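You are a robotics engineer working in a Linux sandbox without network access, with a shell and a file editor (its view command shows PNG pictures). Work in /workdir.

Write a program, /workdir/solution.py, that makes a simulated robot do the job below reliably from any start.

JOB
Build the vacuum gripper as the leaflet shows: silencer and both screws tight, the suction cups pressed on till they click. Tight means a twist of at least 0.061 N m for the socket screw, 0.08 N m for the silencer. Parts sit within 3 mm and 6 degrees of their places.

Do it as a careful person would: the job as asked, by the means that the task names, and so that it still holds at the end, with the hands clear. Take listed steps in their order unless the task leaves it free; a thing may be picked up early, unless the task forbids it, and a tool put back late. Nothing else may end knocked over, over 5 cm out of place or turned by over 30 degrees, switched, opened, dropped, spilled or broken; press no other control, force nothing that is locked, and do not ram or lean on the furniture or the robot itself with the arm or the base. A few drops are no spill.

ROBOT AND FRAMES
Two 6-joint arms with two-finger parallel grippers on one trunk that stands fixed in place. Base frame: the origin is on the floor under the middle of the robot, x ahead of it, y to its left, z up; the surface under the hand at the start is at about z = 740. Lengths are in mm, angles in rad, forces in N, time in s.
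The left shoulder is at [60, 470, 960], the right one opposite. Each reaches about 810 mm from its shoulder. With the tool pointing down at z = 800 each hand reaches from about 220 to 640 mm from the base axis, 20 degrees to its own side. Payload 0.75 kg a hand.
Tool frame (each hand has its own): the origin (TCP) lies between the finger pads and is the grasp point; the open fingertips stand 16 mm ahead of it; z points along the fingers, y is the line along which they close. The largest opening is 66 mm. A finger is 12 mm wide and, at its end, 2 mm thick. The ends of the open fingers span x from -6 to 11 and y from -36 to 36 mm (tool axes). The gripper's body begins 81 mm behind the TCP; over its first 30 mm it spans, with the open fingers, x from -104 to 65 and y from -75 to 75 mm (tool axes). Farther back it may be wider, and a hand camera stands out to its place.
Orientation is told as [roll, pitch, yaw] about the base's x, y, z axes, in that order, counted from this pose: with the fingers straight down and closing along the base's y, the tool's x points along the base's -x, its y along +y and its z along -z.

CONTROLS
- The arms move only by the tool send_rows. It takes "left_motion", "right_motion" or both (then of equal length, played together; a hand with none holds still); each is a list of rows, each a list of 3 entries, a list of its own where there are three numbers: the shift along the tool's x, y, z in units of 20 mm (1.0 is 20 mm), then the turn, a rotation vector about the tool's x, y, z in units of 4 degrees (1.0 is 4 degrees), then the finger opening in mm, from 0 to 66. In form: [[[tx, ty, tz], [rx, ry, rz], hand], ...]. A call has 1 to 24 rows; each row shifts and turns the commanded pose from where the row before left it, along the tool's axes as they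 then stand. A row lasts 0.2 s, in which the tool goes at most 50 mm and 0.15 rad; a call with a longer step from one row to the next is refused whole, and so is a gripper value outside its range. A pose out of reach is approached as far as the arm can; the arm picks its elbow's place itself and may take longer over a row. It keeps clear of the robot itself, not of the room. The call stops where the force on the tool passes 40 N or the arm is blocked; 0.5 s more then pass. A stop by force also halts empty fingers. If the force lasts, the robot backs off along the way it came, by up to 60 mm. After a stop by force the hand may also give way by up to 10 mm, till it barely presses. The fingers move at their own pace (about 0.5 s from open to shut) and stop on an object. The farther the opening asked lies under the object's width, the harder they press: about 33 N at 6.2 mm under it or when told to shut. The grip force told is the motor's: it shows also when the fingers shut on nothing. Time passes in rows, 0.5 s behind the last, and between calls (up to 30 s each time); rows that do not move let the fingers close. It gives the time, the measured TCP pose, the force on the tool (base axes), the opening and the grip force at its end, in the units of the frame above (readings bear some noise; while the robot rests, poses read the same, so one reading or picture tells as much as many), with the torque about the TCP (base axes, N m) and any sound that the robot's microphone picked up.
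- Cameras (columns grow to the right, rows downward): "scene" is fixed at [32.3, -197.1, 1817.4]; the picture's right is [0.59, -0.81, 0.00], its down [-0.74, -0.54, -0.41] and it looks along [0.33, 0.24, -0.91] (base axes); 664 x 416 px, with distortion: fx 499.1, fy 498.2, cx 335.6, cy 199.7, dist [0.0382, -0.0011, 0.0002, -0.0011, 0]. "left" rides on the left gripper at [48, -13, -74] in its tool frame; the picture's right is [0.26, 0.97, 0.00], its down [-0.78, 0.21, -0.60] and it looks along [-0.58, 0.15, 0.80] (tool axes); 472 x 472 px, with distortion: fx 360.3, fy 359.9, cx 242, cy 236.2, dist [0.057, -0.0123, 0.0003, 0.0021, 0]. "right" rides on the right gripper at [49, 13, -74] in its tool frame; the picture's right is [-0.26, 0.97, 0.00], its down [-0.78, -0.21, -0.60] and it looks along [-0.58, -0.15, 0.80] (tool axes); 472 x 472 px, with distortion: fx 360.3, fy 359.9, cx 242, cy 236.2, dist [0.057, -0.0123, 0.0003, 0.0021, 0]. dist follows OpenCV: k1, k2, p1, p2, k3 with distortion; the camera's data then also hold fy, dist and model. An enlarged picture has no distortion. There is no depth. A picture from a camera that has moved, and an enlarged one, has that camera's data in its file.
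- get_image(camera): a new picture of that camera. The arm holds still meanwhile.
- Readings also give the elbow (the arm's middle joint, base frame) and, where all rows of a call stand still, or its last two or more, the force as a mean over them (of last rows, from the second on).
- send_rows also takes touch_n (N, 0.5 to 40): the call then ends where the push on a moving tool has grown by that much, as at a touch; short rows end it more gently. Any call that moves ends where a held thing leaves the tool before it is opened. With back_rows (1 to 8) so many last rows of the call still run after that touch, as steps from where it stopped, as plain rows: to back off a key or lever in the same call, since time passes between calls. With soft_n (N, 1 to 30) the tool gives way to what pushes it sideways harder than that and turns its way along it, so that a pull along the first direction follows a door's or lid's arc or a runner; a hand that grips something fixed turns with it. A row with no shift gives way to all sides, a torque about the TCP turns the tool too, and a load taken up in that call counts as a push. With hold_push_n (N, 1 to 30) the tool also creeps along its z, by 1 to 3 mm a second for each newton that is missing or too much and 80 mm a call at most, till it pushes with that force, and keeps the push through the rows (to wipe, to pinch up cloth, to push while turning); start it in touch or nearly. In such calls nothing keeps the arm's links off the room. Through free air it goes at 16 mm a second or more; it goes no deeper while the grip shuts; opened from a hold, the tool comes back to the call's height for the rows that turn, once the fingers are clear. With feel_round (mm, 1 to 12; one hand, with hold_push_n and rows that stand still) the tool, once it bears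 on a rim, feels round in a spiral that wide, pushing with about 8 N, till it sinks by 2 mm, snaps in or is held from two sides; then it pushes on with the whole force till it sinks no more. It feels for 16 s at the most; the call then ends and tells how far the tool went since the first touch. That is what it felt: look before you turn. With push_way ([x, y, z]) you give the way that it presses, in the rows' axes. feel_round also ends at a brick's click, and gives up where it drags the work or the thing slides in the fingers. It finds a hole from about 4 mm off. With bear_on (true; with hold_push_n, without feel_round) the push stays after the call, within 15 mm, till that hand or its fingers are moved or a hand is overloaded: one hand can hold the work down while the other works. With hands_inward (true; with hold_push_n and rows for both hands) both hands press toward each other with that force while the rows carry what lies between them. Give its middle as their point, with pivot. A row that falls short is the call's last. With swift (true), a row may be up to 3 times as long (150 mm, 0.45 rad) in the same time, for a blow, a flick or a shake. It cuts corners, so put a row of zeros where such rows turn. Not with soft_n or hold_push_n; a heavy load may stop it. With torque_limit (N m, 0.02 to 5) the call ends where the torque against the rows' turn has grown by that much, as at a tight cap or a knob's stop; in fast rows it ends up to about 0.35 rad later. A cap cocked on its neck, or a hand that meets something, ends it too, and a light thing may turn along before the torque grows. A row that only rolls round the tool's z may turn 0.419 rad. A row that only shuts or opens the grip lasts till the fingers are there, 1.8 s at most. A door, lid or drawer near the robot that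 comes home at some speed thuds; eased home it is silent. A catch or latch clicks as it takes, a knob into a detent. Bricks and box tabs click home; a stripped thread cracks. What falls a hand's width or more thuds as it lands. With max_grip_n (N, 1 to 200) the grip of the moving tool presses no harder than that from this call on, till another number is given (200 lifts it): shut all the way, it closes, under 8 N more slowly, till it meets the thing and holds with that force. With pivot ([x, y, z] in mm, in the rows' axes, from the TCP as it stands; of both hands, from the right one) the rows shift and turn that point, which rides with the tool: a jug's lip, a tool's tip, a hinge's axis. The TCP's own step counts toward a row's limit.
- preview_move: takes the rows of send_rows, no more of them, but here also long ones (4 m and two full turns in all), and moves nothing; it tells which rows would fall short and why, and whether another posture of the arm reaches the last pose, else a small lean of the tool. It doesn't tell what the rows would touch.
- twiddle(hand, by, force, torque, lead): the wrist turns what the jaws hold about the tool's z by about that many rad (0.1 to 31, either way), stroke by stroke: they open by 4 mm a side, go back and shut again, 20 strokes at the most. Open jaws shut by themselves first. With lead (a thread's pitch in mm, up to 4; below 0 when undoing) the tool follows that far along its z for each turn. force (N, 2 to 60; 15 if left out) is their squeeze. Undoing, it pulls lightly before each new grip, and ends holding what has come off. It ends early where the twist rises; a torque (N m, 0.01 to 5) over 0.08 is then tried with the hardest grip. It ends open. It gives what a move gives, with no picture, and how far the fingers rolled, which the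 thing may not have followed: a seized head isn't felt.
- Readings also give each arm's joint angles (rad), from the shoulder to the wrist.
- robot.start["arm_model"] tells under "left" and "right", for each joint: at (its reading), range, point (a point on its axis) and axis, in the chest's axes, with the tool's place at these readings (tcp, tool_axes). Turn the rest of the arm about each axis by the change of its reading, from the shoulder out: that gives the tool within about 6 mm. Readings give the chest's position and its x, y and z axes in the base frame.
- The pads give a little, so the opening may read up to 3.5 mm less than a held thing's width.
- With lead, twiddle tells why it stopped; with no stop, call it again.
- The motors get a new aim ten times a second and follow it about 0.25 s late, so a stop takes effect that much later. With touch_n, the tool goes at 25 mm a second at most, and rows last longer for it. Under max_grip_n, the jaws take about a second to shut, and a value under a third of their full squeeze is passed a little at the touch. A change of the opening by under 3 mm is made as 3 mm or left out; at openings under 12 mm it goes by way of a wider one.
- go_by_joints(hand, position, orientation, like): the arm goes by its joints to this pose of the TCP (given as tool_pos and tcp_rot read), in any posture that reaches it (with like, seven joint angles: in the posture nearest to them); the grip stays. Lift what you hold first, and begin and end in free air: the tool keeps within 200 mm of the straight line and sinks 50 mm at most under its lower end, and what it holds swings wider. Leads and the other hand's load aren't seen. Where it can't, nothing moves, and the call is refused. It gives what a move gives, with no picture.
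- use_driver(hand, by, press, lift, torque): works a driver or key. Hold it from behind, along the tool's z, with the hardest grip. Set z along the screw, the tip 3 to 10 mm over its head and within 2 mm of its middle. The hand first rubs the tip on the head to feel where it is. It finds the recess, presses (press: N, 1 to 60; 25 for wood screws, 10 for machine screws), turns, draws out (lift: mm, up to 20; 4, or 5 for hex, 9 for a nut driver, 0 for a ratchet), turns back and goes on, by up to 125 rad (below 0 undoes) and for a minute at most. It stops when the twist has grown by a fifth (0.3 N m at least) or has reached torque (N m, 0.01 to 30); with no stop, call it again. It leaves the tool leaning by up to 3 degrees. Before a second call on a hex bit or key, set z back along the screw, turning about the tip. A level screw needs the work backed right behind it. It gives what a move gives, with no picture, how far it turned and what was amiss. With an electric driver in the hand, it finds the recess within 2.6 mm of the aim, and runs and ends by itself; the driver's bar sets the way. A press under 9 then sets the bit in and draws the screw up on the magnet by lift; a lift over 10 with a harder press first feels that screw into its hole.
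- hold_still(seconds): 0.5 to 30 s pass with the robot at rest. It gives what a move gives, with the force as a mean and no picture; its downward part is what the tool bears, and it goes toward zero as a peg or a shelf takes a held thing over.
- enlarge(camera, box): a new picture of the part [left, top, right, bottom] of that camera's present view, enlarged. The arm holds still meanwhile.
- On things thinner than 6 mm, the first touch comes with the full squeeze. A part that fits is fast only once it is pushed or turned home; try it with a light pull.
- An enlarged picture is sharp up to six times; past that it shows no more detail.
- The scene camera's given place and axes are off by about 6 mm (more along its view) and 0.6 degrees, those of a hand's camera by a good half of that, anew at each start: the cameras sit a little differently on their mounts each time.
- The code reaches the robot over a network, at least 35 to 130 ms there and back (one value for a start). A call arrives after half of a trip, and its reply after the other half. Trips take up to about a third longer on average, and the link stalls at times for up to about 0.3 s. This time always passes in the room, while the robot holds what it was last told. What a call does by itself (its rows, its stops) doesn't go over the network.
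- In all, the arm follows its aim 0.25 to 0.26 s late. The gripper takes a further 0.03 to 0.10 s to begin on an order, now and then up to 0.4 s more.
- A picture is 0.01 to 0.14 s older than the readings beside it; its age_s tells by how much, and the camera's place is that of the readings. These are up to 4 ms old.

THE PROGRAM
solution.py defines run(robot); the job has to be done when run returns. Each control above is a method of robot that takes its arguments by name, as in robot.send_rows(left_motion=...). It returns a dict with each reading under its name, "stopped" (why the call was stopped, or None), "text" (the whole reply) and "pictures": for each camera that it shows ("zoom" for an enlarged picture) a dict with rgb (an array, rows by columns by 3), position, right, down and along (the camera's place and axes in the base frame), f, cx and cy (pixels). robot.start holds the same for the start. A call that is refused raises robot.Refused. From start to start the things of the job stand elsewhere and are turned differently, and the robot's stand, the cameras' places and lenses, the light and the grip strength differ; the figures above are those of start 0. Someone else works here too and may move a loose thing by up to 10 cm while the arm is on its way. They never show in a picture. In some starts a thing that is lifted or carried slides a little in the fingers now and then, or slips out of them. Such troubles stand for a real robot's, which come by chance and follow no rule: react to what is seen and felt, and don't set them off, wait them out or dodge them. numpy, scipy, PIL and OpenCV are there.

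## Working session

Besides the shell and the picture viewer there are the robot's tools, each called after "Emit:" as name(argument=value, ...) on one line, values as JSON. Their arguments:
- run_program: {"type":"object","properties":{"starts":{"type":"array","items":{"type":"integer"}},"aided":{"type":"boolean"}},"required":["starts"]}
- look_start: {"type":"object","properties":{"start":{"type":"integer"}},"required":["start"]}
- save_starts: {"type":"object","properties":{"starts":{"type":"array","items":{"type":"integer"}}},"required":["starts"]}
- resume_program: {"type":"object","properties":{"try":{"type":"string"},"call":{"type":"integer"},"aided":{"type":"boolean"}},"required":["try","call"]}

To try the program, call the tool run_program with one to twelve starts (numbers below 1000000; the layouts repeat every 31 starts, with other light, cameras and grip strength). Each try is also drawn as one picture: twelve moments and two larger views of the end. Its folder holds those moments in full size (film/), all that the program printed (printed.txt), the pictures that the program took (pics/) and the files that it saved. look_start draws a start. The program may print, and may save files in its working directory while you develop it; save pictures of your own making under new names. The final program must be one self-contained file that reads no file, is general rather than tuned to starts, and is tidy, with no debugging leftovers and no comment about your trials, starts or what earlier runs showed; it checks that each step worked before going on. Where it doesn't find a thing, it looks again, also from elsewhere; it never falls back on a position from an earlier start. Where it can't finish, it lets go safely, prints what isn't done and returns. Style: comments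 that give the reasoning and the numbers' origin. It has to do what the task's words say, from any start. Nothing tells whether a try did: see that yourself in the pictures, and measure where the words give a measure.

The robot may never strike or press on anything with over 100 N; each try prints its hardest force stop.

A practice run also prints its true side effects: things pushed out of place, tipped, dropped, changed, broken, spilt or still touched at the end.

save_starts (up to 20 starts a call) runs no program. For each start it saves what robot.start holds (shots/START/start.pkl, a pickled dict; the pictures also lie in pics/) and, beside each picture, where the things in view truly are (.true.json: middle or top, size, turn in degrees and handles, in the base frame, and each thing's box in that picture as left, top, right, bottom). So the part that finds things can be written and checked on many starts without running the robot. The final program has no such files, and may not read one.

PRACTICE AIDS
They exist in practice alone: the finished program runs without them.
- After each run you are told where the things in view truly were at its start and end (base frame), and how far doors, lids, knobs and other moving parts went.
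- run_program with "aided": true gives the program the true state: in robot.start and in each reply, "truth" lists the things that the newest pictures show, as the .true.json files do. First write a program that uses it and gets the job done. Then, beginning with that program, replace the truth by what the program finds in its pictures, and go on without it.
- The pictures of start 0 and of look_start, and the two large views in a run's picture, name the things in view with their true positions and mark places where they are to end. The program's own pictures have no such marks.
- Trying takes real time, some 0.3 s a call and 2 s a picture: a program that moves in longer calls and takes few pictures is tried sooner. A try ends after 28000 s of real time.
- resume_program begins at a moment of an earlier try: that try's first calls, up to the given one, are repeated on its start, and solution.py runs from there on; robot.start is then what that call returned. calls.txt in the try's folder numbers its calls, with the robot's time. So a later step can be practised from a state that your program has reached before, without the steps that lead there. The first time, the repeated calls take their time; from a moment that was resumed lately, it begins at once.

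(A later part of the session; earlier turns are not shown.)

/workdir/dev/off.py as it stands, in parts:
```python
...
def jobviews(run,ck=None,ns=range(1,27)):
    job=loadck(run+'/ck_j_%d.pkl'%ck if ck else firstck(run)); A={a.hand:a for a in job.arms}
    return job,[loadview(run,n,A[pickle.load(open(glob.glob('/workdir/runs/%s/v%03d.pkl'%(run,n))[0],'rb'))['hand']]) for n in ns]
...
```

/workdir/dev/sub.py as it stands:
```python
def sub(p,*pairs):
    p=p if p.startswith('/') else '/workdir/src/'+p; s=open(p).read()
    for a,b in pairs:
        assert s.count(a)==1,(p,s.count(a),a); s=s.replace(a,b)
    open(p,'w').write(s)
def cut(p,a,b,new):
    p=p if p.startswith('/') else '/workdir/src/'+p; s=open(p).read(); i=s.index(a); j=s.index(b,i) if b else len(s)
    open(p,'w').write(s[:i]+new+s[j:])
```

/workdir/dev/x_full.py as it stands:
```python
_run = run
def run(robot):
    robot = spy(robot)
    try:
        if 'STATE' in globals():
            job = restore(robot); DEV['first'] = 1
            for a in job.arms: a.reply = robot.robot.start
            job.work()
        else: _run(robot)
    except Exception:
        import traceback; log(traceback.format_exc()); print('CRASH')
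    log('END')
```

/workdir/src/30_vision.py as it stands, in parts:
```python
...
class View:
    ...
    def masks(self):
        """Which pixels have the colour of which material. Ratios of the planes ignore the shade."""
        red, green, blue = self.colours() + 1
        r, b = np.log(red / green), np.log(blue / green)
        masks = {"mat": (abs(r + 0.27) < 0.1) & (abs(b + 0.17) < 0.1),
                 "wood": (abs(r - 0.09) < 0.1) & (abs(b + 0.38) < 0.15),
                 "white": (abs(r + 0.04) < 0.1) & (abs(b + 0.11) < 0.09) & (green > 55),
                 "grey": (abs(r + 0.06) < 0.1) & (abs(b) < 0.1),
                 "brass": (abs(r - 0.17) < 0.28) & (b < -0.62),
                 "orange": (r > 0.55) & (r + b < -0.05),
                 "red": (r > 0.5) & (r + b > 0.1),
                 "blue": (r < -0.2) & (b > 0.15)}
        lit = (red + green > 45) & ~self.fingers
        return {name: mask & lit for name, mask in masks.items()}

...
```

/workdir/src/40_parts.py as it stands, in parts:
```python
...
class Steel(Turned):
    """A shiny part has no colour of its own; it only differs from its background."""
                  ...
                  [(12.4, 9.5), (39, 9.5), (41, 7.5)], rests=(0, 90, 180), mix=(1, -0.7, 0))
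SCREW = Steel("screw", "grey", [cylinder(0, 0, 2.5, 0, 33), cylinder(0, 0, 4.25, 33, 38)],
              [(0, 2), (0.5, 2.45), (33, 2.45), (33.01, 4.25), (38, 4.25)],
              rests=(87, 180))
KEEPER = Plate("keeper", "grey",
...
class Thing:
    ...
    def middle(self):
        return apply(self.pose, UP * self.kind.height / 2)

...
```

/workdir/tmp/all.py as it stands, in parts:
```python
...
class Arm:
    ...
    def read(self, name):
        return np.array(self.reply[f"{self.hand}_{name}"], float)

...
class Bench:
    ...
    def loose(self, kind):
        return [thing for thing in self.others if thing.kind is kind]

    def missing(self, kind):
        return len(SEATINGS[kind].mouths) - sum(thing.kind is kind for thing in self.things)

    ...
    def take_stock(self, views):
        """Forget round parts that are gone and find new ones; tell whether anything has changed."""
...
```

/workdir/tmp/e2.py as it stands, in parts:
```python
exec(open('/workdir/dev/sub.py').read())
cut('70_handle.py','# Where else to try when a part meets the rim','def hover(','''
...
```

View /workdir/tmp/m.png

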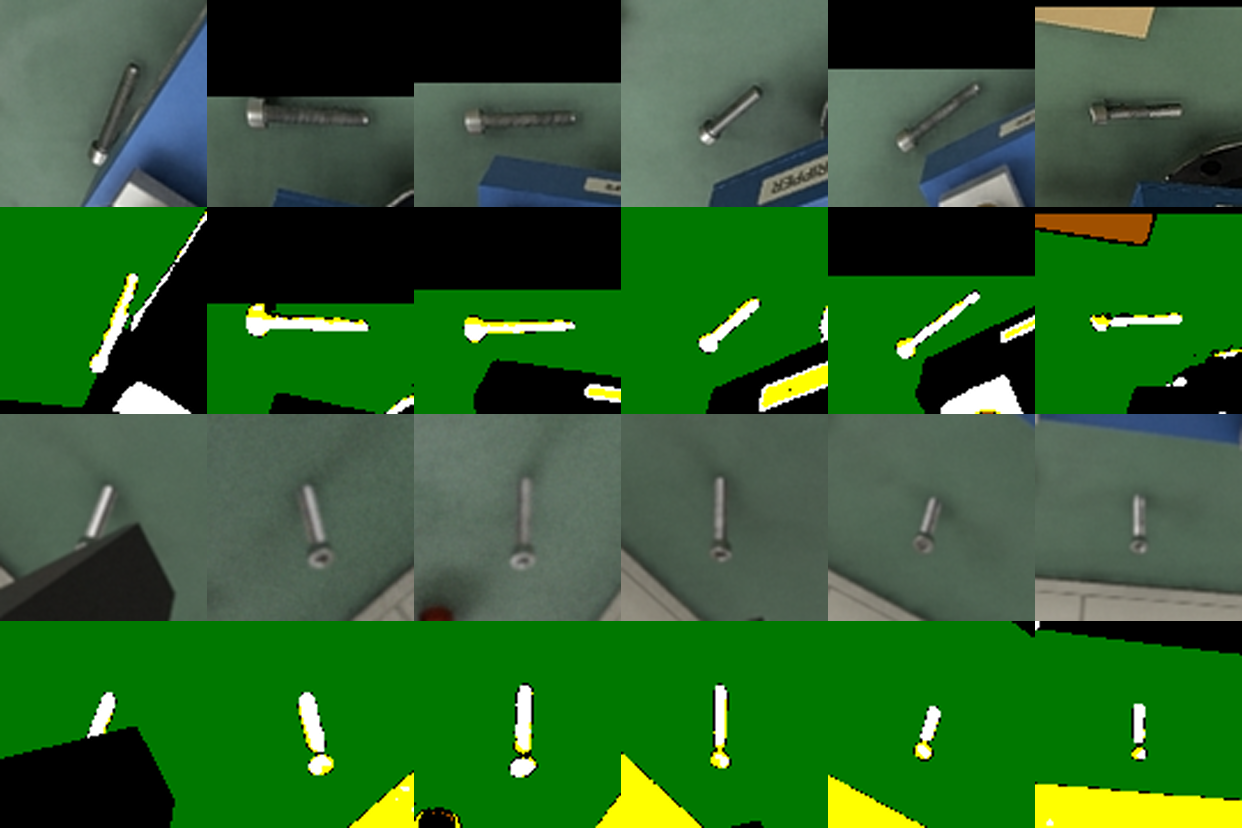

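```bash
cd /workdir; cat > tmp/e3.py <<'EOF'
exec(open('/workdir/dev/sub.py').read())
sub('30_vision.py',('''        lit = (red + green''','''        masks["steel"] = masks["grey"] | masks["white"]
        lit = (red + green'''))
sub('40_parts.py',('''SCREW = Steel("screw", "grey",''','''SCREW = Steel("screw", "steel",'''),('rests=(87, 180))','rests=(0, 87, 180))'))
EOF
python3 tmp/e3.py; cat > tmp/t34.py <<'EOF'
exec(open('/workdir/dev/off.py').read())
trace_fit=lambda *a:None
L=[]
def log(*a):
    if a[0]=='  candidate': L.append((round(a[4],2),tuple(a[2].round().astype(int).tolist()),round(a[3],1)))
for run,ck,ns in (('029_start30',497,range(100,126)),('029_start30',379,[64]),('030_start37',320,range(67,93)),('030_start37',378,range(95,121))):
  for col in ('grey','steel'):
    SCREW.colour=col
    job,V=jobviews(run,ck,ns); b=job.bench; b.others=[t for t in b.others if t.kind is not SCREW or t.middle[2]>760]
    if b.missing(SCREW)<=0: b.others.remove(b.loose(SCREW)[-1])
    L.clear(); t=time.time(); b.take_stock(V)
    print(run,col,'%.0fs'%(time.time()-t),len(L),[(float(a),b,float(c)) for a,b,c in sorted(L)[::-1][:7]])
EOF
OMP_NUM_THREADS=1 python3 tmp/t34.py
```

```text
029_start30 grey 14s 53 [(0.63, (495, 81, 743), 0.1), (0.62, (495, 81, 743), 0.1), (0.62, (495, 81, 743), 0.1), (0.6, (495, 81, 743), 0.1), (0.6, (495, 81, 743), 0.1), (0.59, (495, 81, 743), 0.1), (0.57, (495, 82, 743), 0.1)]
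029_start30 steel 17s 66 [(0.71, (495, 81, 743), 0.1), (0.71, (495, 81, 743), 0.1), (0.68, (495, 81, 743), 0.1), (0.68, (495, 81, 743), 0.1), (0.68, (495, 81, 743), 0.1), (0.67, (495, 81, 743), 0.1), (0.67, (495, 81, 743), 0.1)]
029_start30 grey 0s 3 [(0.69, (692, 380, 744), 0.1), (0.58, (553, 121, 744), 0.1), (0.26, (486, 79, 743), 0.1)]
029_start30 steel 0s 3 [(0.6, (676, 375, 744), 0.1), (0.57, (558, 119, 744), 0.1), (0.33, (486, 79, 743), 0.1)]
030_start37 grey 14s 54 [(0.74, (532, -41, 759), 1.0), (0.74, (532, -41, 759), 1.0), (0.74, (532, -41, 759), 1.0), (0.74, (532, -41, 759), 1.0), (0.74, (532, -41, 759), 1.0), (0.74, (532, -41, 759), 1.0), (0.74, (532, -41, 759), 1.0)]
030_start37 steel 13s 50 [(0.79, (532, -41, 759), 1.0), (0.79, (532, -41, 759), 1.0), (0.79, (532, -41, 759), 1.0), (0.79, (532, -41, 759), 1.0), (0.79, (532, -41, 759), 1.0), (0.79, (532, -41, 759), 1.0), (0.79, (532, -41, 759), 1.0)]
030_start37 grey 15s 65 [(0.72, (532, -41, 759), 1.0), (0.72, (532, -41, 759), 1.0), (0.71, (531, -41, 759), 1.0), (0.71, (531, -41, 759), 1.0), (0.71, (531, -41, 759), 1.0), (0.71, (531, -41, 759), 1.0), (0.68, (532, -41, 759), 1.0)]
030_start37 steel 11s 43 [(0.8, (532, -41, 759), 1.0), (0.79, (532, -41, 759), 1.0), (0.78, (531, -41, 759), 1.0), (0.78, (531, -41, 759), 1.0), (0.78, (531, -41, 759), 1.0), (0.76, (532, -41, 759), 1.0), (0.76, (532, -41, 759), 1.0)]
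```

```bash
cd /workdir; cat src/35_body.py src/50_survey.py; cat dev/build.py; python3 dev/build.py; awk 'length>105' solution.py | wc -l; awk 'length>100' solution.py | wc -l; wc solution.py; grep -n "log(\|trace_\|DEV\|truth" solution.py
```

```text
# ---------------------------------------------------------------------------------------------
# The body, and calibrating the arms on it. Its axes: origin in the middle of its top, x toward
# the black ejector, z up. Sizes here and below were measured on the parts.
# ---------------------------------------------------------------------------------------------

TABLE = 740.0
BODY_TOP = TABLE + 61.5
BODY_HALF = (72.0, 52.0)
STEM_HOLES = np.array([(52, 34, 0), (-52, 34, 0), (52, -34, 0), (-52, -34, 0)], float)
SCREW_HOLES = np.array([(24, 0, 3), (-24, 0, 3)], float)  # the tops of the two bosses
PORT = np.array([112.0, 0.0, -10.0])                      # the silencer's thread in the ejector


def rectangle_edges(half_x, half_y, z=0.0, spacing=3.5):
    edges = []
    for s in (1, -1):
        edges += [straight_edge((-half_x, s * half_y, z), (half_x, s * half_y, z), (0, s, 0),
                                int(2 * half_x / spacing)),
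                  straight_edge((s * half_x, -half_y, z), (s * half_x, half_y, z), (s, 0, 0),
                                int(2 * half_y / spacing))]
    return edges


BODY_EDGES = np.concatenate(rectangle_edges(*BODY_HALF)
                            + [round_edge(hole, 6.0, 24, hole=True) for hole in STEM_HOLES]
                            + [round_edge(hole, 2.35, 12, hole=True) for hole in SCREW_HOLES])


def blueness(view):
    red, green, blue = view.colours()
    return blue - (red + green) / 2


def fit_body(view, guess, reaches, spread=(15, 0.1), hidden=None):
    """The fit of the body's top in a picture, and the body's pose in the camera's axes."""
    plane, start = blueness(view), inverse(view.camera) @ guess
    hidden = grown(view.fingers if hidden is None else view.fingers | hidden, 3)
    fit = Fit(lambda x: [(view, plane, hidden, nudged(start, x))], lambda _: BODY_EDGES,
              np.repeat(spread, 3), reaches)
    return fit, nudged(start, fit.x)


def spot_body(view):
    """Find the body with no idea of where it is: a blue top of its size, with its holes."""
    red, green, blue = view.colours(1.2)
    is_blue = (blue > 1.5 * red + 8) & (blue > 1.15 * green)
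    count, labels, stats, _ = cv2.connectedComponentsWithStats(is_blue.astype(np.uint8))
    for label in 1 + np.argsort(-stats[1:count, cv2.CC_STAT_AREA])[:2]:
        patch = labels == label
        top = patch & (blue > 0.72 * np.percentile(blue[patch], 70))  # its sides lie in the shade
        if top.sum() < 2000:
            continue
        spots = view.on_level(np.argwhere(top)[:, ::-1], BODY_TOP)
        middle, sides, degrees = cv2.minAreaRect(spots[:, :2].astype(np.float32))
        if not (115 < max(sides) < 180 and 80 < min(sides) < 135):
            continue
        for quarter in ((0, 1) if sides[0] > sides[1] else (1, 0)):
            guess = frame(about_z(np.radians(degrees + 90 * quarter)), (*middle, BODY_TOP))
            fit, pose = fit_body(view, guess, (9, 9, 6, 4, 2, 1))
            if fit.share > 0.75 and fit.count > 170:
                return fit, pose
    return None


class Calibration:
    """Finds the body's place, and each arm's joint offsets and camera mount, from sightings.

    The readings are off by an angle at each joint that stays the same through a run. Every
    picture of the fixed body tells the camera's true pose, so a few of them give these angles.
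    """

    # The likely sizes of the six joint offsets, of the mount's shift and of its turn.
    SPREAD = np.array([0.02, 0.012, 0.012, 0.06, 0.04, 0.06, 3, 3, 3, 0.004, 0.004, 0.004])

    def __init__(self, arms, body):
        self.arms, self.body = arms, body
        self.x = np.r_[body[:2, 3], bearing(body[:3, 0]), np.zeros(12 * len(arms))]
        self.sightings, self.fingertips = [], {}

    def add(self, view, fit, in_camera):
        # The top looks the same after half a turn.
        if (view.camera @ in_camera)[:3, 0] @ self.body[:3, 0] < 0:
            in_camera = in_camera @ frame(about_z(np.pi))
        # However sharp the edges, lens and arm are only known to about two parts in a thousand.
        floor = np.diag(np.repeat([0.002 * length(in_camera[:3, 3]), 0.002], 3) ** 2)
        weight = np.linalg.cholesky(np.linalg.inv(fit.covariance + floor)).T
        self.sightings.append((view.arm, view.reading, inverse(in_camera), weight))

    def adopt(self, x):
        self.body = frame(about_z(x[2]), (x[0], x[1], BODY_TOP))
        for arm, own in zip(self.arms, x[3:].reshape(-1, 12) * self.SPREAD):
            arm.offsets, arm.mount = own[:6], nudged(arm.given_mount, own[6:])

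    def misses(self, x):
        self.adopt(x)
        misses = [x[3:]]
        for arm, reading, camera_in_body, weight in self.sightings:
            camera = forward(arm.hand, reading + arm.offsets) @ arm.mount
            error = camera_in_body @ inverse(camera) @ self.body
            small_turn = (error[2, 1], error[0, 2], error[1, 0])
            misses.append(weight @ np.r_[error[:3, 3], small_turn])
        for arm, seen in self.fingertips.items():
            misses.append((apply(inverse(arm.mount), (0, 0, TIP)) - seen) / (0.3, 0.3, 0.5))
        return np.concatenate(misses)

    def solve(self):
        self.x = least_squares(self.misses, self.x, loss="soft_l1", f_scale=3.0, x_scale="jac",
                               max_nfev=25, ftol=1e-4).x
        self.adopt(self.x)
        trace_calibration(self)  #DEV


# ---------------------------------------------------------------------------------------------
# Looking over the bench
# ---------------------------------------------------------------------------------------------

# Radius from the shoulder, angle toward the bench's middle, and the tool's tilt. The upper half of
# each picture is free of the fingers; these halves cover the bench from 170 to 830 mm out.
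SURVEY = ((390, 1.15, 0.0), (410, 0.65, 0.0), (520, 0.8, 0.2), (520, 0.25, 0.2), (400, 0.05, 0.0),
          (260, -0.05, -0.3), (260, 0.55, -0.3), (280, 1.1, -0.3))
HIGH = 1050.0  # a TCP height at which the fingers pass over everything, the leaflet included


def polar_pose(hand, radius, inward, tilt, z=HIGH):
    heading = -SIDE[hand] * inward
    place = shoulder(hand) + about_z(heading) @ (radius, 0, 0)
    return frame(tool_turn(heading, tilt), (place[0], place[1], z))


def parked(hand):
    return polar_pose(hand, 300, 0.1, 0.0)


def facing(arm, eye, target):
    """The tool pose that has its camera at eye, and the target above the fingers in the picture."""
    sight = arm.mount[:3, :3] @ unit((0, -0.3, 1))  # in the tool's axes
    way = unit(target - eye)
    tilt = np.arccos(min(-way[2] / np.hypot(sight[0], sight[2]), 1)) - np.arctan2(-sight[0], sight[2])
    turn = tool_turn(bearing(way) - bearing(tool_turn(0, tilt) @ sight), tilt)
    return frame(turn, eye - turn @ arm.mount[:3, 3])


def calibration_poses(arm, body):
    """Poses that show the body from unlike postures, so that the joints' offsets come apart."""
    target, base = body[:3, 3], shoulder(arm.hand)
    away = (target - base)[:2]
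    for around, short, z in ((0.42, 170, 1000), (0.12, 290, 985), (-0.36, 170, 1000),
                             (-0.2, 100, 1080), (0.1, 110, 1010)):
        radius = np.clip(length(away) - short, 230, 470)
        eye = base + about_z(bearing(away) + SIDE[arm.hand] * around) @ (radius, 0, 0)
        yield facing(arm, np.array([max(eye[0], 190), eye[1], z]), target)


def survey(arm, aside=0.0):
    views = []
    for radius, inward, tilt in SURVEY:
        arm.swing([polar_pose(arm.hand, radius, inward + aside, tilt)])
        views.append(arm.look())
    return views


def balance_on_table(arm, views):
    """Take out the camera's colour cast: the green mat, which fills the pictures, is the reference."""
    upper = np.concatenate([view.raw[:140:4, ::4].reshape(-1, 3) for view in views]) + 1.0
    ratios = np.log(upper / upper[:, 1:2])
    greenish = ratios[ratios[:, 0] + ratios[:, 2] < -0.2]
    arm.white_balance = (np.array([0.76, 1.0, 0.84]) / np.exp(np.median(greenish, 0))).astype(np.float32)


def calibrate(arms, views):
    """Calibrate both arms on the body, and return its pose. The new pictures join the views."""
    found = [(view, *seen) for view in views if (seen := spot_body(view))]
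    if not found:
        raise Trouble("the blue body is nowhere to be seen")
    view, _, in_camera = max(found, key=lambda item: item[1].count / length(item[2][:3, 3]))
    yaw = bearing((view.camera @ in_camera)[:3, 0])
    middle = view.on_level(view.pixels(in_camera[:3, 3]), BODY_TOP)
    calibration = Calibration(arms, frame(about_z(yaw), middle))
    for sighting in found:
        calibration.add(*sighting)
    for arm in arms:
        tips = fingertips_in_camera([view for view in views if view.arm is arm])
        if tips is not None:
            calibration.fingertips[arm] = tips
    calibration.solve()
    for arm in arms:
        for pose in calibration_poses(arm, calibration.body):
            arm.swing([pose])
            known = any(sighting[0] is arm for sighting in calibration.sightings)
            view = arm.look(calibration.body[:3, 3], 125 if known else 170)
            if seen := spot_body(view):
                calibration.add(view, *seen)
                if not known:
                    calibration.solve()
            log('cal view', seen and (seen[0].count, seen[0].share))  #DEV
            views.append(view)
        arm.swing([parked(arm.hand)], rest=0)
    calibration.solve()
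    return calibration.body


def toward_ejector(body, views):
    """The body's top looks the same after half a turn, but at one end the ejector hides the mat."""
    def mat_in_its_place(pose):
        spots = apply(pose, lattice((85, 125), (-10, 10), (-10, -10), 5))
        return sum(view.at(view.masks["mat"], pixels[view.shows(pixels)]).sum()
                   for view in views for pixels in [view.project(spots)])

    log('mat at ends', [mat_in_its_place(p) for p in (body, body @ frame(about_z(np.pi)))])  #DEV
    return min(body, body @ frame(about_z(np.pi)), key=mat_in_its_place)


import sys,glob,re,base64,os
# build.py            -> final (no #DEV lines);  build.py devfile [state.pkl] -> with dev hooks
src=''.join(open(f).read() for f in sorted(glob.glob('/workdir/src/*.py')))
if len(sys.argv)>1:
    src+=open('/workdir/dev/hooks.py').read()
    if len(sys.argv)>2: src+='\nSTATE=%r\n'%base64.b64encode(open(sys.argv[2],'rb').read())
    src+=open(sys.argv[1]).read()
else:
    src=''.join(l for l in src.splitlines(True) if not l.rstrip().endswith('#DEV')).rstrip()+'\n'
open(os.environ.get('OUT','/workdir/solution.py'),'w').write(src)
compile(src,'solution.py','exec')
10
53
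  2183  12795 101968 solution.py
460:        r, b = np.log(red / green), np.log(blue / green)
1267:    ratios = np.log(upper / upper[:, 1:2])
```

```bash
cd /workdir; export OMP_NUM_THREADS=1; awk 'length>108' solution.py; python3 dev/build.py dev/x_full.py; python3 dev/names.py; timeout 500 python3 dev/fake.py '027_start4/ck_j_57.pkl' | grep -v Trying | tail -8
```

```text
        vote = cv2.remap(np.float32(telling * (2 * view.masks[colour] - 1)), pixels, None, cv2.INTER_NEAREST)
        room = min(gaps(arm, forward(arm.hand, q), points, bench.things).min() for q in np.linspace(*ends, 25))
        rival, pose = max(map(swivelled, np.linspace(-1.6, 1.6, 17) * (0.35 if kind is SCREW else 1)), key=merit)
undefined STATE in restore
unused: ['time']
unknown attrs: ['BytesIO', 'Pickler', 'SPREAD', 'Unpickler', '__dict__', '__module__', 'b64decode', 'decompress', 'enlarge', 'exc_info', 'format_exc', 'getvalue', 'send_rows', 'stdout', 'suppress', 'write']
unused attrs: ['__getattr__', 'persistent_id', 'persistent_load', 'reducer_override']
[262 350s v64] MOVE screw right [ 619. -366.  763.] -> [551. -77. 804.]  w 8.5 cost 3.4 pick 24/507 [-0.4  0.8  1.1] put 24/550 [ 0.1  0.8 -0.2]
[278 374s v68] tighten right lean 0.50 half 0.45 cost 11.8
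[783 1086s v69] tighten right lean 0.32 half 0.65 cost 9.2
[1145 1634s v70] MOVE suction cup right [ 380. -229.  754.] -> [586.  -1. 844.]  w 30 cost 2.3 pick 40/482 [ 0.5  1.4 -2.6] put 40/576 [ 0.1  0.6 -0.1]
[1163 1662s v75] MOVE suction cup right [ 560. -214.  754.] -> [518.  -1. 844.]  w 30 cost 1.2 pick 32/503 [ 0.7  0.8 -1.6] put 32/552 [-0.   0.7  0. ]
[1179 1682s v80] MOVE suction cup right [ 629. -208.  754.] -> [ 585. -105.  844.]  w 30 cost 1.0 pick 32/539 [ 0.6  0.7 -1. ] put 32/537 [-0.   0.6  0. ]
[1195 1702s v85] MOVE suction cup right [389.  -2. 754.] -> [ 517. -105.  844.]  w 30 cost 0.5 pick 16/519 [ 0.   0.7 -0. ] put 16/539 [-0.   1.   0.1]
done 1722.4000000000106 1211
```

Emit:
run_program(starts=[100,101,102,103,104,105,106,107,108,109,110,111])

```text
start 100: the program ran to its end; ended at 1125 s after 751 calls; force stops 0; side effects: none; picture: runs/031_start100/film.png
truly, at the start (base frame, mm): brass stem middle [406.0, 204.0, 766.0], turned 146.0 degrees; brass stem middle [308.0, 151.0, 766.0], turned -34.0 degrees; brass stem middle [383.0, 252.0, 766.0], turned -97.0 degrees; brass stem middle [417.0, -51.0, 766.0], turned 141.0 degrees; keeper middle [410.0, 346.0, 756.0], turned -93.0 degrees; suction cup middle [302.0, -312.0, 754.0], turned 27.0 degrees; suction cup middle [542.0, -212.0, 754.0], turned 44.0 degrees; suction cup middle [238.0, -240.0, 754.0], turned 14.0 degrees; socket screw middle [445.0, -131.0, 763.0], turned -104.0 degrees; socket screw middle [437.0, -163.0, 763.0], turned -104.0 degrees; silencer middle [498.0, 21.0, 761.0], turned 57.0 degrees; hex driver middle [424.0, -212.0, 807.0], turned -104.0 degrees; screw block middle [434.0, -175.0, 755.0], turned -104.0 degrees; peg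 board middle [297.0, -159.0, 747.0], turned -91.0 degrees; silencer block middle [270.0, 0.0, 747.0], turned -90.0 degrees; stem board middle [310.0, 370.0, 751.0], turned -90.0 degrees
truly, at the end (base frame, mm): brass stem middle [429.0, 48.0, 812.0], turned -169.0 degrees; brass stem middle [429.0, 152.0, 812.0], turned -80.0 degrees; brass stem middle [361.0, 152.0, 812.0], turned -102.0 degrees; brass stem middle [361.0, 48.0, 812.0], turned 102.0 degrees; keeper middle [395.0, 100.0, 809.0], turned 90.0 degrees; suction cup middle [361.0, 152.0, 844.0], turned -63.0 degrees; suction cup middle [361.0, 48.0, 844.0], turned 67.0 degrees; suction cup middle [429.0, 48.0, 844.0], turned 169.0 degrees; suction cup middle [429.0, 152.0, 844.0], turned 163.0 degrees; socket screw middle [395.0, 124.0, 799.0], turned -43.0 degrees; silencer middle [395.0, -12.0, 806.0], turned 24.0 degrees; stem board middle [309.0, 370.0, 751.0], turned -90.0 degrees; hex driver middle [424.0, -212.0, 807.0], turned -104.0 degrees; keeper rest middle [410.0, 346.0, 746.0], turned -93.0 degrees; screw block middle [434.0, -175.0, 755.0], turned -104.0 degrees; peg board middle [297.0, -160.0, 747.0], turned -91.0 degrees
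Trying anew: stopped in row 13 (left hand): the held thing left the tool; the commanded pose is now the measured one.
The vacuum gripper is built.

start 101: the program ran to its end; ended at 953 s after 664 calls; force stops 0; side effects: none; picture: runs/031_start101/film.png
truly, at the start (base frame, mm): brass stem middle [414.0, 91.0, 766.0], turned 68.0 degrees; brass stem middle [361.0, 473.0, 766.0], turned -150.0 degrees; brass stem middle [505.0, 91.0, 766.0], turned 133.0 degrees; keeper middle [509.0, 269.0, 756.0], turned -69.0 degrees; suction cup middle [410.0, -397.0, 754.0], turned 11.0 degrees; suction cup middle [278.0, -30.0, 754.0], turned -127.0 degrees; suction cup middle [436.0, -110.0, 754.0], turned -160.0 degrees; suction cup middle [492.0, -73.0, 754.0], turned -173.0 degrees; socket screw middle [452.0, -173.0, 763.0], turned -94.0 degrees; socket screw middle [449.0, -206.0, 763.0], turned -94.0 degrees; silencer middle [316.0, 96.0, 761.0], turned 16.0 degrees; hex driver middle [445.0, -256.0, 807.0], turned -94.0 degrees; silencer block middle [270.0, -100.0, 747.0], turned -90.0 degrees; stem board middle [310.0, 270.0, 751.0], turned -90.0 degrees; peg board middle [310.0, -260.0, 747.0], turned -90.0 degrees; screw block middle [448.0, -218.0, 755.0], turned -94.0 degrees
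truly, at the end (base frame, mm): brass stem middle [429.0, 52.0, 812.0], turned 156.0 degrees; brass stem middle [429.0, -52.0, 812.0], turned 111.0 degrees; brass stem middle [361.0, 52.0, 812.0], turned 133.0 degrees; brass stem middle [361.0, -52.0, 812.0], turned 132.0 degrees; keeper middle [395.0, 0.0, 809.0], turned -90.0 degrees; suction cup middle [361.0, -52.0, 844.0], turned 53.0 degrees; suction cup middle [429.0, 52.0, 844.0], turned -141.0 degrees; suction cup middle [429.0, -52.0, 844.0], turned -68.0 degrees; suction cup middle [361.0, 52.0, 844.0], turned 134.0 degrees; silencer middle [395.0, -112.0, 806.0], turned -7.0 degrees; hex driver middle [445.0, -256.0, 807.0], turned -94.0 degrees; stem board middle [310.0, 270.0, 751.0], turned -90.0 degrees; peg board middle [310.0, -260.0, 747.0], turned -90.0 degrees; screw block middle [449.0, -218.0, 755.0], turned -94.0 degrees; keeper rest middle [509.0, 269.0, 746.0], turned -69.0 degrees
The vacuum gripper is built.

start 102: the program ran to its end; ended at 1438 s after 900 calls; force stops 0; side effects: none; picture: runs/031_start102/film.png
truly, at the start (base frame, mm): brass stem middle [496.0, 312.0, 766.0], turned -133.0 degrees; brass stem middle [386.0, 398.0, 766.0], turned 113.0 degrees; brass stem middle [565.0, 271.0, 766.0], turned 80.0 degrees; brass stem middle [452.0, 82.0, 766.0], turned -20.0 degrees; keeper middle [557.0, 145.0, 756.0], turned -75.0 degrees; suction cup middle [352.0, -28.0, 754.0], turned 99.0 degrees; suction cup middle [386.0, 25.0, 754.0], turned 24.0 degrees; suction cup middle [491.0, -157.0, 754.0], turned -32.0 degrees; suction cup middle [563.0, -143.0, 754.0], turned 52.0 degrees; socket screw middle [543.0, -250.0, 763.0], turned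 -85.0 degrees; socket screw middle [546.0, -283.0, 763.0], turned -85.0 degrees; silencer middle [638.0, -18.0, 761.0], turned -140.0 degrees; stem board middle [410.0, 270.0, 751.0], turned -90.0 degrees; silencer block middle [370.0, -100.0, 747.0], turned -90.0 degrees; peg board middle [410.0, -260.0, 747.0], turned -90.0 degrees; hex driver middle [550.0, -334.0, 807.0], turned -85.0 degrees
truly, at the end (base frame, mm): brass stem middle [461.0, 52.0, 812.0], turned -150.0 degrees; brass stem middle [529.0, -52.0, 812.0], turned -118.0 degrees; brass stem middle [461.0, -52.0, 812.0], turned -5.0 degrees; brass stem middle [529.0, 52.0, 812.0], turned 12.0 degrees; keeper middle [495.0, 1.0, 809.0], turned -90.0 degrees; suction cup middle [529.0, 52.0, 844.0], turned 88.0 degrees; suction cup middle [461.0, 52.0, 844.0], turned 24.0 degrees; suction cup middle [461.0, -52.0, 844.0], turned -54.0 degrees; suction cup middle [529.0, -52.0, 844.0], turned 18.0 degrees; socket screw middle [495.0, -24.0, 799.0], turned -11.0 degrees; silencer middle [495.0, -112.0, 806.0], turned -123.0 degrees; hex driver middle [551.0, -333.0, 807.0], turned -85.0 degrees; stem board middle [410.0, 270.0, 751.0], turned -90.0 degrees; peg board middle [410.0, -260.0, 747.0], turned -90.0 degrees; screw block middle [547.0, -295.0, 755.0], turned -85.0 degrees
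The vacuum gripper is built.

start 103: the program ran to its end; ended at 1079 s after 743 calls; force stops 0; side effects: none; picture: runs/031_start103/film.png
truly, at the start (base frame, mm): brass stem middle [420.0, 288.0, 766.0], turned 176.0 degrees; brass stem middle [283.0, -14.0, 766.0], turned 166.0 degrees; brass stem middle [348.0, -17.0, 766.0], turned 26.0 degrees; brass stem middle [283.0, 333.0, 766.0], turned -126.0 degrees; keeper middle [409.0, 168.0, 756.0], turned -86.0 degrees; suction cup middle [290.0, -497.0, 754.0], turned -98.0 degrees; suction cup middle [339.0, -208.0, 754.0], turned -8.0 degrees; suction cup middle [414.0, -497.0, 754.0], turned -27.0 degrees; suction cup middle [504.0, -219.0, 754.0], turned -18.0 degrees; silencer middle [427.0, -188.0, 761.0], turned -134.0 degrees; keeper rest middle [409.0, 168.0, 746.0], turned -86.0 degrees; stem board middle [310.0, 170.0, 751.0], turned -90.0 degrees; silencer block middle [270.0, -200.0, 747.0], turned -90.0 degrees; peg board middle [310.0, -360.0, 747.0], turned -90.0 degrees; leaflet middle [674.0, -61.0, 873.0], turned -96.0 degrees; hex driver middle [510.0, -427.0, 807.0], turned -75.0 degrees
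truly, at the end (base frame, mm): brass stem middle [361.0, -48.0, 812.0], turned 85.0 degrees; brass stem middle [361.0, -152.0, 812.0], turned 146.0 degrees; brass stem middle [429.0, -152.0, 812.0], turned -35.0 degrees; keeper middle [395.0, -101.0, 809.0], turned -90.0 degrees; suction cup middle [429.0, -152.0, 844.0], turned -42.0 degrees; suction cup middle [429.0, -48.0, 844.0], turned 4.0 degrees; suction cup middle [361.0, -48.0, 844.0], turned 28.0 degrees; suction cup middle [361.0, -152.0, 844.0], turned -62.0 degrees; socket screw middle [395.0, -124.0, 799.0], turned 22.0 degrees; silencer middle [395.0, -212.0, 806.0], turned 2.0 degrees; hex driver middle [511.0, -427.0, 807.0], turned -75.0 degrees; peg board middle [310.0, -360.0, 747.0], turned -90.0 degrees; screw block middle [501.0, -390.0, 755.0], turned -75.0 degrees; silencer block middle [270.0, -200.0, 747.0], turned -90.0 degrees; stem board middle [310.0, 170.0, 751.0], turned -90.0 degrees; keeper rest middle [409.0, 168.0, 746.0], turned -86.0 degrees
The vacuum gripper is built.

start 104: the program ran to its end; ended at 934 s after 649 calls; force stops 0; side effects: none; picture: runs/031_start104/film.png
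truly, at the start (base frame, mm): brass stem middle [503.0, 165.0, 766.0], turned -134.0 degrees; brass stem middle [278.0, 346.0, 766.0], turned -66.0 degrees; brass stem middle [435.0, 291.0, 766.0], turned 99.0 degrees; keeper middle [418.0, 135.0, 756.0], turned -85.0 degrees; suction cup middle [265.0, -101.0, 754.0], turned 78.0 degrees; suction cup middle [310.0, -492.0, 754.0], turned -105.0 degrees; suction cup middle [336.0, -276.0, 754.0], turned -152.0 degrees; suction cup middle [408.0, -432.0, 755.0], turned 82.0 degrees; socket screw middle [470.0, -368.0, 763.0], turned -71.0 degrees; socket screw middle [480.0, -399.0, 763.0], turned -71.0 degrees; silencer middle [352.0, -1.0, 761.0], turned -172.0 degrees; stem board middle [310.0, 170.0, 751.0], turned -90.0 degrees; leaflet middle [656.0, 28.0, 873.0], turned -83.0 degrees; silencer block middle [270.0, -200.0, 747.0], turned -90.0 degrees; hex driver middle [496.0, -447.0, 807.0], turned -71.0 degrees; peg board middle [330.0, -389.0, 747.0], turned -94.0 degrees
truly, at the end (base frame, mm): brass stem middle [361.0, -48.0, 812.0], turned -155.0 degrees; brass stem middle [361.0, -152.0, 812.0], turned -125.0 degrees; keeper middle [394.0, -100.0, 809.0], turned -90.0 degrees; suction cup middle [429.0, -48.0, 844.0], turned 11.0 degrees; suction cup middle [429.0, -152.0, 844.0], turned -59.0 degrees; suction cup middle [361.0, -48.0, 844.0], turned -130.0 degrees; suction cup middle [361.0, -152.0, 844.0], turned -163.0 degrees; socket screw middle [395.0, -124.0, 799.0], turned 18.0 degrees; silencer middle [395.0, -212.0, 806.0], turned 104.0 degrees; hex driver middle [496.0, -446.0, 807.0], turned -72.0 degrees; peg board middle [330.0, -389.0, 747.0], turned -94.0 degrees; screw block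 middle [484.0, -410.0, 755.0], turned -72.0 degrees; silencer block middle [270.0, -200.0, 747.0], turned -90.0 degrees; stem board middle [310.0, 170.0, 751.0], turned -90.0 degrees; keeper rest middle [417.0, 136.0, 746.0], turned -85.0 degrees
The vacuum gripper is built.

start 105: the program ran to its end; ended at 1626 s after 998 calls; force stops 0; side effects: none; picture: runs/031_start105/film.png
truly, at the start (base frame, mm): brass stem middle [657.0, 253.0, 766.0], turned -169.0 degrees; brass stem middle [636.0, -3.0, 766.0], turned 2.0 degrees; brass stem middle [334.0, 74.0, 766.0], turned 64.0 degrees; brass stem middle [433.0, 110.0, 766.0], turned -127.0 degrees; keeper middle [526.0, 169.0, 756.0], turned -76.0 degrees; suction cup middle [599.0, -60.0, 754.0], turned -76.0 degrees; suction cup middle [411.0, 1.0, 754.0], turned -162.0 degrees; suction cup middle [349.0, -8.0, 754.0], turned 6.0 degrees; suction cup middle [484.0, -238.0, 754.0], turned -128.0 degrees; socket screw middle [558.0, -181.0, 763.0], turned -67.0 degrees; socket screw middle [571.0, -212.0, 763.0], turned -67.0 degrees; silencer middle [550.0, -385.0, 761.0], turned -64.0 degrees; silencer block middle [370.0, -100.0, 747.0], turned -90.0 degrees; stem board middle [410.0, 270.0, 751.0], turned -90.0 degrees; peg board middle [410.0, -260.0, 747.0], turned -90.0 degrees; hex driver middle [590.0, -259.0, 807.0], turned -67.0 degrees
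truly, at the end (base frame, mm): brass stem middle [529.0, 52.0, 812.0], turned 169.0 degrees; brass stem middle [461.0, -52.0, 812.0], turned 149.0 degrees; brass stem middle [529.0, -52.0, 812.0], turned 34.0 degrees; brass stem middle [461.0, 52.0, 812.0], turned -124.0 degrees; keeper middle [495.0, 1.0, 809.0], turned -90.0 degrees; suction cup middle [529.0, -52.0, 844.0], turned 34.0 degrees; suction cup middle [529.0, 52.0, 844.0], turned 166.0 degrees; suction cup middle [461.0, 52.0, 844.0], turned 16.0 degrees; suction cup middle [461.0, -52.0, 844.0], turned -82.0 degrees; socket screw middle [495.0, 24.0, 799.0], turned -3.0 degrees; socket screw middle [495.0, -24.0, 799.0], turned -2.0 degrees; silencer middle [495.0, -112.0, 806.0], turned -31.0 degrees; stem board middle [410.0, 270.0, 751.0], turned -90.0 degrees; peg board middle [410.0, -260.0, 747.0], turned -90.0 degrees; hex driver middle [591.0, -258.0, 807.0], turned -67.0 degrees; screw block middle [576.0, -223.0, 755.0], turned -67.0 degrees
Trying anew: stopped in row 7 (left hand): the held thing left the tool; the commanded pose is now the measured one.
The vacuum gripper is built.

start 106: the program ran to its end; ended at 1596 s after 1012 calls; force stops 0; side effects: none; picture: runs/031_start106/film.png
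truly, at the start (base frame, mm): brass stem middle [357.0, 56.0, 766.0], turned 103.0 degrees; brass stem middle [492.0, 116.0, 766.0], turned -116.0 degrees; brass stem middle [447.0, 112.0, 766.0], turned -76.0 degrees; brass stem middle [394.0, -31.0, 766.0], turned -157.0 degrees; keeper middle [608.0, 216.0, 756.0], turned -100.0 degrees; suction cup middle [458.0, -356.0, 754.0], turned -9.0 degrees; suction cup middle [621.0, -259.0, 754.0], turned -104.0 degrees; suction cup middle [368.0, -359.0, 754.0], turned -35.0 degrees; socket screw middle [535.0, -245.0, 763.0], turned -86.0 degrees; socket screw middle [537.0, -278.0, 763.0], turned -86.0 degrees; silencer middle [450.0, -134.0, 761.0], turned 147.0 degrees; silencer block middle [370.0, -100.0, 747.0], turned -90.0 degrees; hex driver middle [540.0, -329.0, 807.0], turned -86.0 degrees; peg board middle [410.0, -260.0, 747.0], turned -90.0 degrees; stem board middle [410.0, 270.0, 751.0], turned -90.0 degrees; screw block middle [538.0, -290.0, 755.0], turned -86.0 degrees
truly, at the end (base frame, mm): brass stem middle [529.0, -52.0, 812.0], turned 101.0 degrees; brass stem middle [529.0, 52.0, 812.0], turned -79.0 degrees; brass stem middle [461.0, 52.0, 812.0], turned -80.0 degrees; brass stem middle [461.0, -52.0, 812.0], turned -170.0 degrees; keeper middle [495.0, 0.0, 809.0], turned -91.0 degrees; suction cup middle [461.0, 52.0, 844.0], turned -94.0 degrees; suction cup middle [529.0, -52.0, 844.0], turned -43.0 degrees; suction cup middle [461.0, -52.0, 844.0], turned -71.0 degrees; suction cup middle [529.0, 52.0, 844.0], turned -157.0 degrees; socket screw middle [495.0, 24.0, 799.0], turned 23.0 degrees; silencer middle [495.0, -112.0, 806.0], turned 141.0 degrees; hex driver middle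 [541.0, -328.0, 807.0], turned -86.0 degrees; stem board middle [410.0, 270.0, 751.0], turned -90.0 degrees; peg board middle [410.0, -260.0, 747.0], turned -90.0 degrees; screw block middle [538.0, -290.0, 755.0], turned -86.0 degrees
Looking again: something has been moved.
Trying anew: there is no way to bring a suction cup to its place.
The vacuum gripper is built.

start 107: the program ran to its end; ended at 984 s after 710 calls; force stops 0; side effects: none; picture: runs/031_start107/film.png
truly, at the start (base frame, mm): brass stem middle [605.0, 190.0, 766.0], turned -6.0 degrees; brass stem middle [437.0, -20.0, 766.0], turned 1.0 degrees; brass stem middle [356.0, 26.0, 766.0], turned -161.0 degrees; brass stem middle [487.0, 269.0, 766.0], turned 108.0 degrees; keeper middle [555.0, 81.0, 756.0], turned -71.0 degrees; suction cup middle [466.0, -477.0, 754.0], turned 59.0 degrees; suction cup middle [577.0, -252.0, 754.0], turned 81.0 degrees; suction cup middle [445.0, -342.0, 762.0], turned 170.0 degrees; suction cup middle [603.0, -76.0, 754.0], turned -97.0 degrees; socket screw middle [640.0, -362.0, 763.0], turned -124.0 degrees; socket screw middle [622.0, -389.0, 763.0], turned -124.0 degrees; silencer middle [617.0, -137.0, 761.0], turned -36.0 degrees; stem board middle [410.0, 170.0, 751.0], turned -90.0 degrees; silencer block middle [370.0, -200.0, 747.0], turned -90.0 degrees; peg board middle [435.0, -328.0, 747.0], turned -97.0 degrees; hex driver middle [593.0, -431.0, 807.0], turned -124.0 degrees
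truly, at the end (base frame, mm): brass stem middle [461.0, -48.0, 812.0], turned -11.0 degrees; brass stem middle [529.0, -152.0, 812.0], turned 46.0 degrees; brass stem middle [461.0, -152.0, 812.0], turned 173.0 degrees; brass stem middle [529.0, -48.0, 812.0], turned -169.0 degrees; keeper middle [495.0, -101.0, 809.0], turned -90.0 degrees; suction cup middle [461.0, -152.0, 844.0], turned 103.0 degrees; suction cup middle [529.0, -48.0, 844.0], turned 71.0 degrees; suction cup middle [529.0, -152.0, 844.0], turned 136.0 degrees; suction cup middle [461.0, -48.0, 844.0], turned 101.0 degrees; socket screw middle [495.0, -124.0, 799.0], turned -115.0 degrees; silencer middle [495.0, -212.0, 806.0], turned 20.0 degrees; hex driver middle [593.0, -431.0, 807.0], turned -124.0 degrees; peg board middle [436.0, -328.0, 747.0], turned -97.0 degrees; silencer block middle [370.0, -200.0, 747.0], turned -90.0 degrees; screw block middle [616.0, -399.0, 755.0], turned -124.0 degrees; stem board middle [410.0, 170.0, 751.0], turned -90.0 degrees
The vacuum gripper is built.

start 108: the program ran to its end; ended at 1573 s after 993 calls; force stops 0; side effects: none; picture: runs/031_start108/film.png
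truly, at the start (base frame, mm): brass stem middle [486.0, 134.0, 766.0], turned -102.0 degrees; brass stem middle [446.0, 97.0, 766.0], turned 57.0 degrees; brass stem middle [672.0, 177.0, 766.0], turned -101.0 degrees; brass stem middle [362.0, 319.0, 766.0], turned -44.0 degrees; keeper middle [577.0, 288.0, 756.0], turned -108.0 degrees; suction cup middle [395.0, -352.0, 754.0], turned 25.0 degrees; suction cup middle [453.0, 42.0, 754.0], turned 88.0 degrees; suction cup middle [478.0, -216.0, 762.0], turned -114.0 degrees; suction cup middle [683.0, -148.0, 754.0], turned 54.0 degrees; socket screw middle [575.0, -195.0, 763.0], turned -89.0 degrees; socket screw middle [576.0, -228.0, 763.0], turned -89.0 degrees; silencer middle [420.0, 187.0, 761.0], turned 82.0 degrees; silencer block middle [420.0, -50.0, 747.0], turned -90.0 degrees; peg board middle [461.0, -177.0, 747.0], turned -82.0 degrees; hex driver middle [577.0, -279.0, 807.0], turned -89.0 degrees; stem board middle [460.0, 320.0, 751.0], turned -90.0 degrees
truly, at the end (base frame, mm): brass stem middle [511.0, 102.0, 812.0], turned -78.0 degrees; brass stem middle [511.0, -2.0, 812.0], turned 11.0 degrees; brass stem middle [579.0, -2.0, 812.0], turned -101.0 degrees; brass stem middle [579.0, 102.0, 812.0], turned 148.0 degrees; keeper middle [545.0, 50.0, 809.0], turned -89.0 degrees; suction cup middle [511.0, 102.0, 844.0], turned -173.0 degrees; suction cup middle [579.0, 102.0, 844.0], turned 65.0 degrees; suction cup middle [511.0, -2.0, 844.0], turned -7.0 degrees; suction cup middle [579.0, -2.0, 844.0], turned 88.0 degrees; silencer middle [545.0, -62.0, 806.0], turned -8.0 degrees; hex driver middle [577.0, -278.0, 807.0], turned -89.0 degrees; stem board middle [460.0, 320.0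, 751.0], turned -90.0 degrees; peg board middle [460.0, -178.0, 747.0], turned -82.0 degrees; keeper rest middle [578.0, 286.0, 746.0], turned -107.0 degrees; screw block middle [576.0, -240.0, 755.0], turned -89.0 degrees
The vacuum gripper is built.

start 109: the program ran to its end; ended at 977 s after 691 calls; force stops 0; side effects: none; picture: runs/031_start109/film.png
truly, at the start (base frame, mm): brass stem middle [403.0, -39.0, 766.0], turned 176.0 degrees; brass stem middle [619.0, 35.0, 766.0], turned 89.0 degrees; brass stem middle [337.0, -46.0, 766.0], turned -48.0 degrees; brass stem middle [376.0, 13.0, 766.0], turned 8.0 degrees; keeper middle [556.0, 174.0, 756.0], turned -79.0 degrees; suction cup middle [459.0, -463.0, 754.0], turned -88.0 degrees; suction cup middle [379.0, -318.0, 762.0], turned 78.0 degrees; suction cup middle [412.0, -261.0, 754.0], turned 34.0 degrees; suction cup middle [503.0, 24.0, 754.0], turned -84.0 degrees; socket screw middle [536.0, -241.0, 763.0], turned -81.0 degrees; socket screw middle [542.0, -274.0, 763.0], turned -81.0 degrees; silencer middle [602.0, -121.0, 761.0], turned -97.0 degrees; hex driver middle [549.0, -324.0, 807.0], turned -81.0 degrees; stem board middle [410.0, 170.0, 751.0], turned -90.0 degrees; peg board middle [410.0, -360.0, 747.0], turned -90.0 degrees; screw block middle [544.0, -286.0, 755.0], turned -81.0 degrees
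truly, at the end (base frame, mm): brass stem middle [529.0, -152.0, 812.0], turned -171.0 degrees; brass stem middle [461.0, -48.0, 812.0], turned 105.0 degrees; brass stem middle [461.0, -152.0, 812.0], turned -74.0 degrees; brass stem middle [529.0, -48.0, 812.0], turned 14.0 degrees; keeper middle [496.0, -100.0, 809.0], turned -90.0 degrees; suction cup middle [529.0, -48.0, 844.0], turned 104.0 degrees; suction cup middle [461.0, -152.0, 844.0], turned 89.0 degrees; suction cup middle [529.0, -152.0, 844.0], turned -178.0 degrees; suction cup middle [461.0, -48.0, 844.0], turned -63.0 degrees; socket screw middle [495.0, -124.0, 799.0], turned -47.0 degrees; silencer middle [495.0, -212.0, 806.0], turned -180.0 degrees; hex driver middle [549.0, -324.0, 807.0], turned -81.0 degrees; peg board middle [409.0, -357.0, 747.0], turned -91.0 degrees; screw block middle [544.0, -286.0, 755.0], turned -81.0 degrees; silencer block middle [370.0, -200.0, 747.0], turned -90.0 degrees; stem board middle [410.0, 170.0, 751.0], turned -90.0 degrees
Looking again: something has been moved.
The vacuum gripper is built.

start 110: the program ran to its end; ended at 1000 s after 737 calls; force stops 0; side effects: none; picture: runs/031_start110/film.png
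truly, at the start (base frame, mm): brass stem middle [396.0, 127.0, 766.0], turned 77.0 degrees; brass stem middle [456.0, 237.0, 766.0], turned 154.0 degrees; brass stem middle [502.0, 416.0, 766.0], turned 75.0 degrees; brass stem middle [467.0, 480.0, 766.0], turned 98.0 degrees; keeper middle [551.0, 236.0, 756.0], turned -81.0 degrees; suction cup middle [586.0, -90.0, 754.0], turned 58.0 degrees; suction cup middle [351.0, 30.0, 754.0], turned 63.0 degrees; suction cup middle [495.0, -161.0, 754.0], turned 47.0 degrees; suction cup middle [602.0, -250.0, 754.0], turned 55.0 degrees; silencer middle [518.0, 58.0, 761.0], turned -93.0 degrees; silencer block middle [320.0, -100.0, 747.0], turned -90.0 degrees; stem board middle [360.0, 270.0, 751.0], turned -90.0 degrees; peg board middle [360.0, -260.0, 747.0], turned -90.0 degrees; hex driver middle [482.0, -331.0, 807.0], turned -93.0 degrees; screw block middle [484.0, -292.0, 755.0], turned -93.0 degrees; keeper rest middle [551.0, 236.0, 746.0], turned -81.0 degrees
truly, at the end (base frame, mm): brass stem middle [479.0, 52.0, 812.0], turned 38.0 degrees; brass stem middle [411.0, -52.0, 812.0], turned 72.0 degrees; brass stem middle [411.0, 52.0, 812.0], turned 31.0 degrees; brass stem middle [479.0, -52.0, 812.0], turned 173.0 degrees; keeper middle [446.0, 0.0, 809.0], turned -90.0 degrees; suction cup middle [411.0, 52.0, 844.0], turned 46.0 degrees; suction cup middle [479.0, 52.0, 844.0], turned 38.0 degrees; suction cup middle [411.0, -52.0, 844.0], turned 2.0 degrees; suction cup middle [479.0, -52.0, 844.0], turned 78.0 degrees; hex driver middle [483.0, -330.0, 807.0], turned -93.0 degrees; stem board middle [360.0, 270.0, 751.0], turned -90.0 degrees; screw block middle [484.0, -292.0, 755.0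], turned -93.0 degrees; peg board middle [360.0, -260.0, 747.0], turned -90.0 degrees; keeper rest middle [550.0, 236.0, 746.0], turned -81.0 degrees
The vacuum gripper is built.

start 111: the program ran to its end; ended at 1007 s after 689 calls; force stops 0; side effects: none; picture: runs/031_start111/film.png
truly, at the start (base frame, mm): brass stem middle [492.0, 8.0, 766.0], turned -12.0 degrees; brass stem middle [434.0, -21.0, 766.0], turned 135.0 degrees; brass stem middle [237.0, -103.0, 766.0], turned -27.0 degrees; brass stem middle [440.0, 247.0, 766.0], turned -84.0 degrees; keeper middle [410.0, 98.0, 756.0], turned -92.0 degrees; suction cup middle [504.0, -169.0, 754.0], turned -92.0 degrees; suction cup middle [381.0, -34.0, 754.0], turned 158.0 degrees; suction cup middle [589.0, -377.0, 754.0], turned -61.0 degrees; suction cup middle [524.0, -303.0, 754.0], turned -46.0 degrees; socket screw middle [448.0, -321.0, 763.0], turned -100.0 degrees; socket screw middle [442.0, -354.0, 763.0], turned -100.0 degrees; silencer middle [267.0, -29.0, 761.0], turned -22.0 degrees; stem board middle [310.0, 120.0, 751.0], turned -90.0 degrees; keeper rest middle [410.0, 98.0, 746.0], turned -92.0 degrees; silencer block middle [270.0, -250.0, 747.0], turned -90.0 degrees; hex driver middle [432.0, -403.0, 807.0], turned -100.0 degrees
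truly, at the end (base frame, mm): brass stem middle [429.0, -98.0, 812.0], turned 19.0 degrees; brass stem middle [429.0, -202.0, 812.0], turned 116.0 degrees; brass stem middle [361.0, -98.0, 812.0], turned 56.0 degrees; keeper middle [394.0, -150.0, 809.0], turned -90.0 degrees; suction cup middle [429.0, -98.0, 844.0], turned 106.0 degrees; suction cup middle [429.0, -202.0, 844.0], turned -91.0 degrees; suction cup middle [361.0, -98.0, 844.0], turned -27.0 degrees; suction cup middle [361.0, -202.0, 844.0], turned 12.0 degrees; socket screw middle [395.0, -126.0, 799.0], turned 9.0 degrees; silencer middle [395.0, -262.0, 806.0], turned -38.0 degrees; hex driver middle [433.0, -403.0, 807.0], turned -100.0 degrees; peg board middle [310.0, -410.0, 747.0], turned -90.0 degrees; screw block middle [440.0, -365.0, 755.0], turned -100.0 degrees; silencer block middle [270.0, -250.0, 747.0], turned -90.0 degrees; stem board middle [310.0, 120.0, 751.0], turned -90.0 degrees
Looking again: something has been moved.
The vacuum gripper is built.
```

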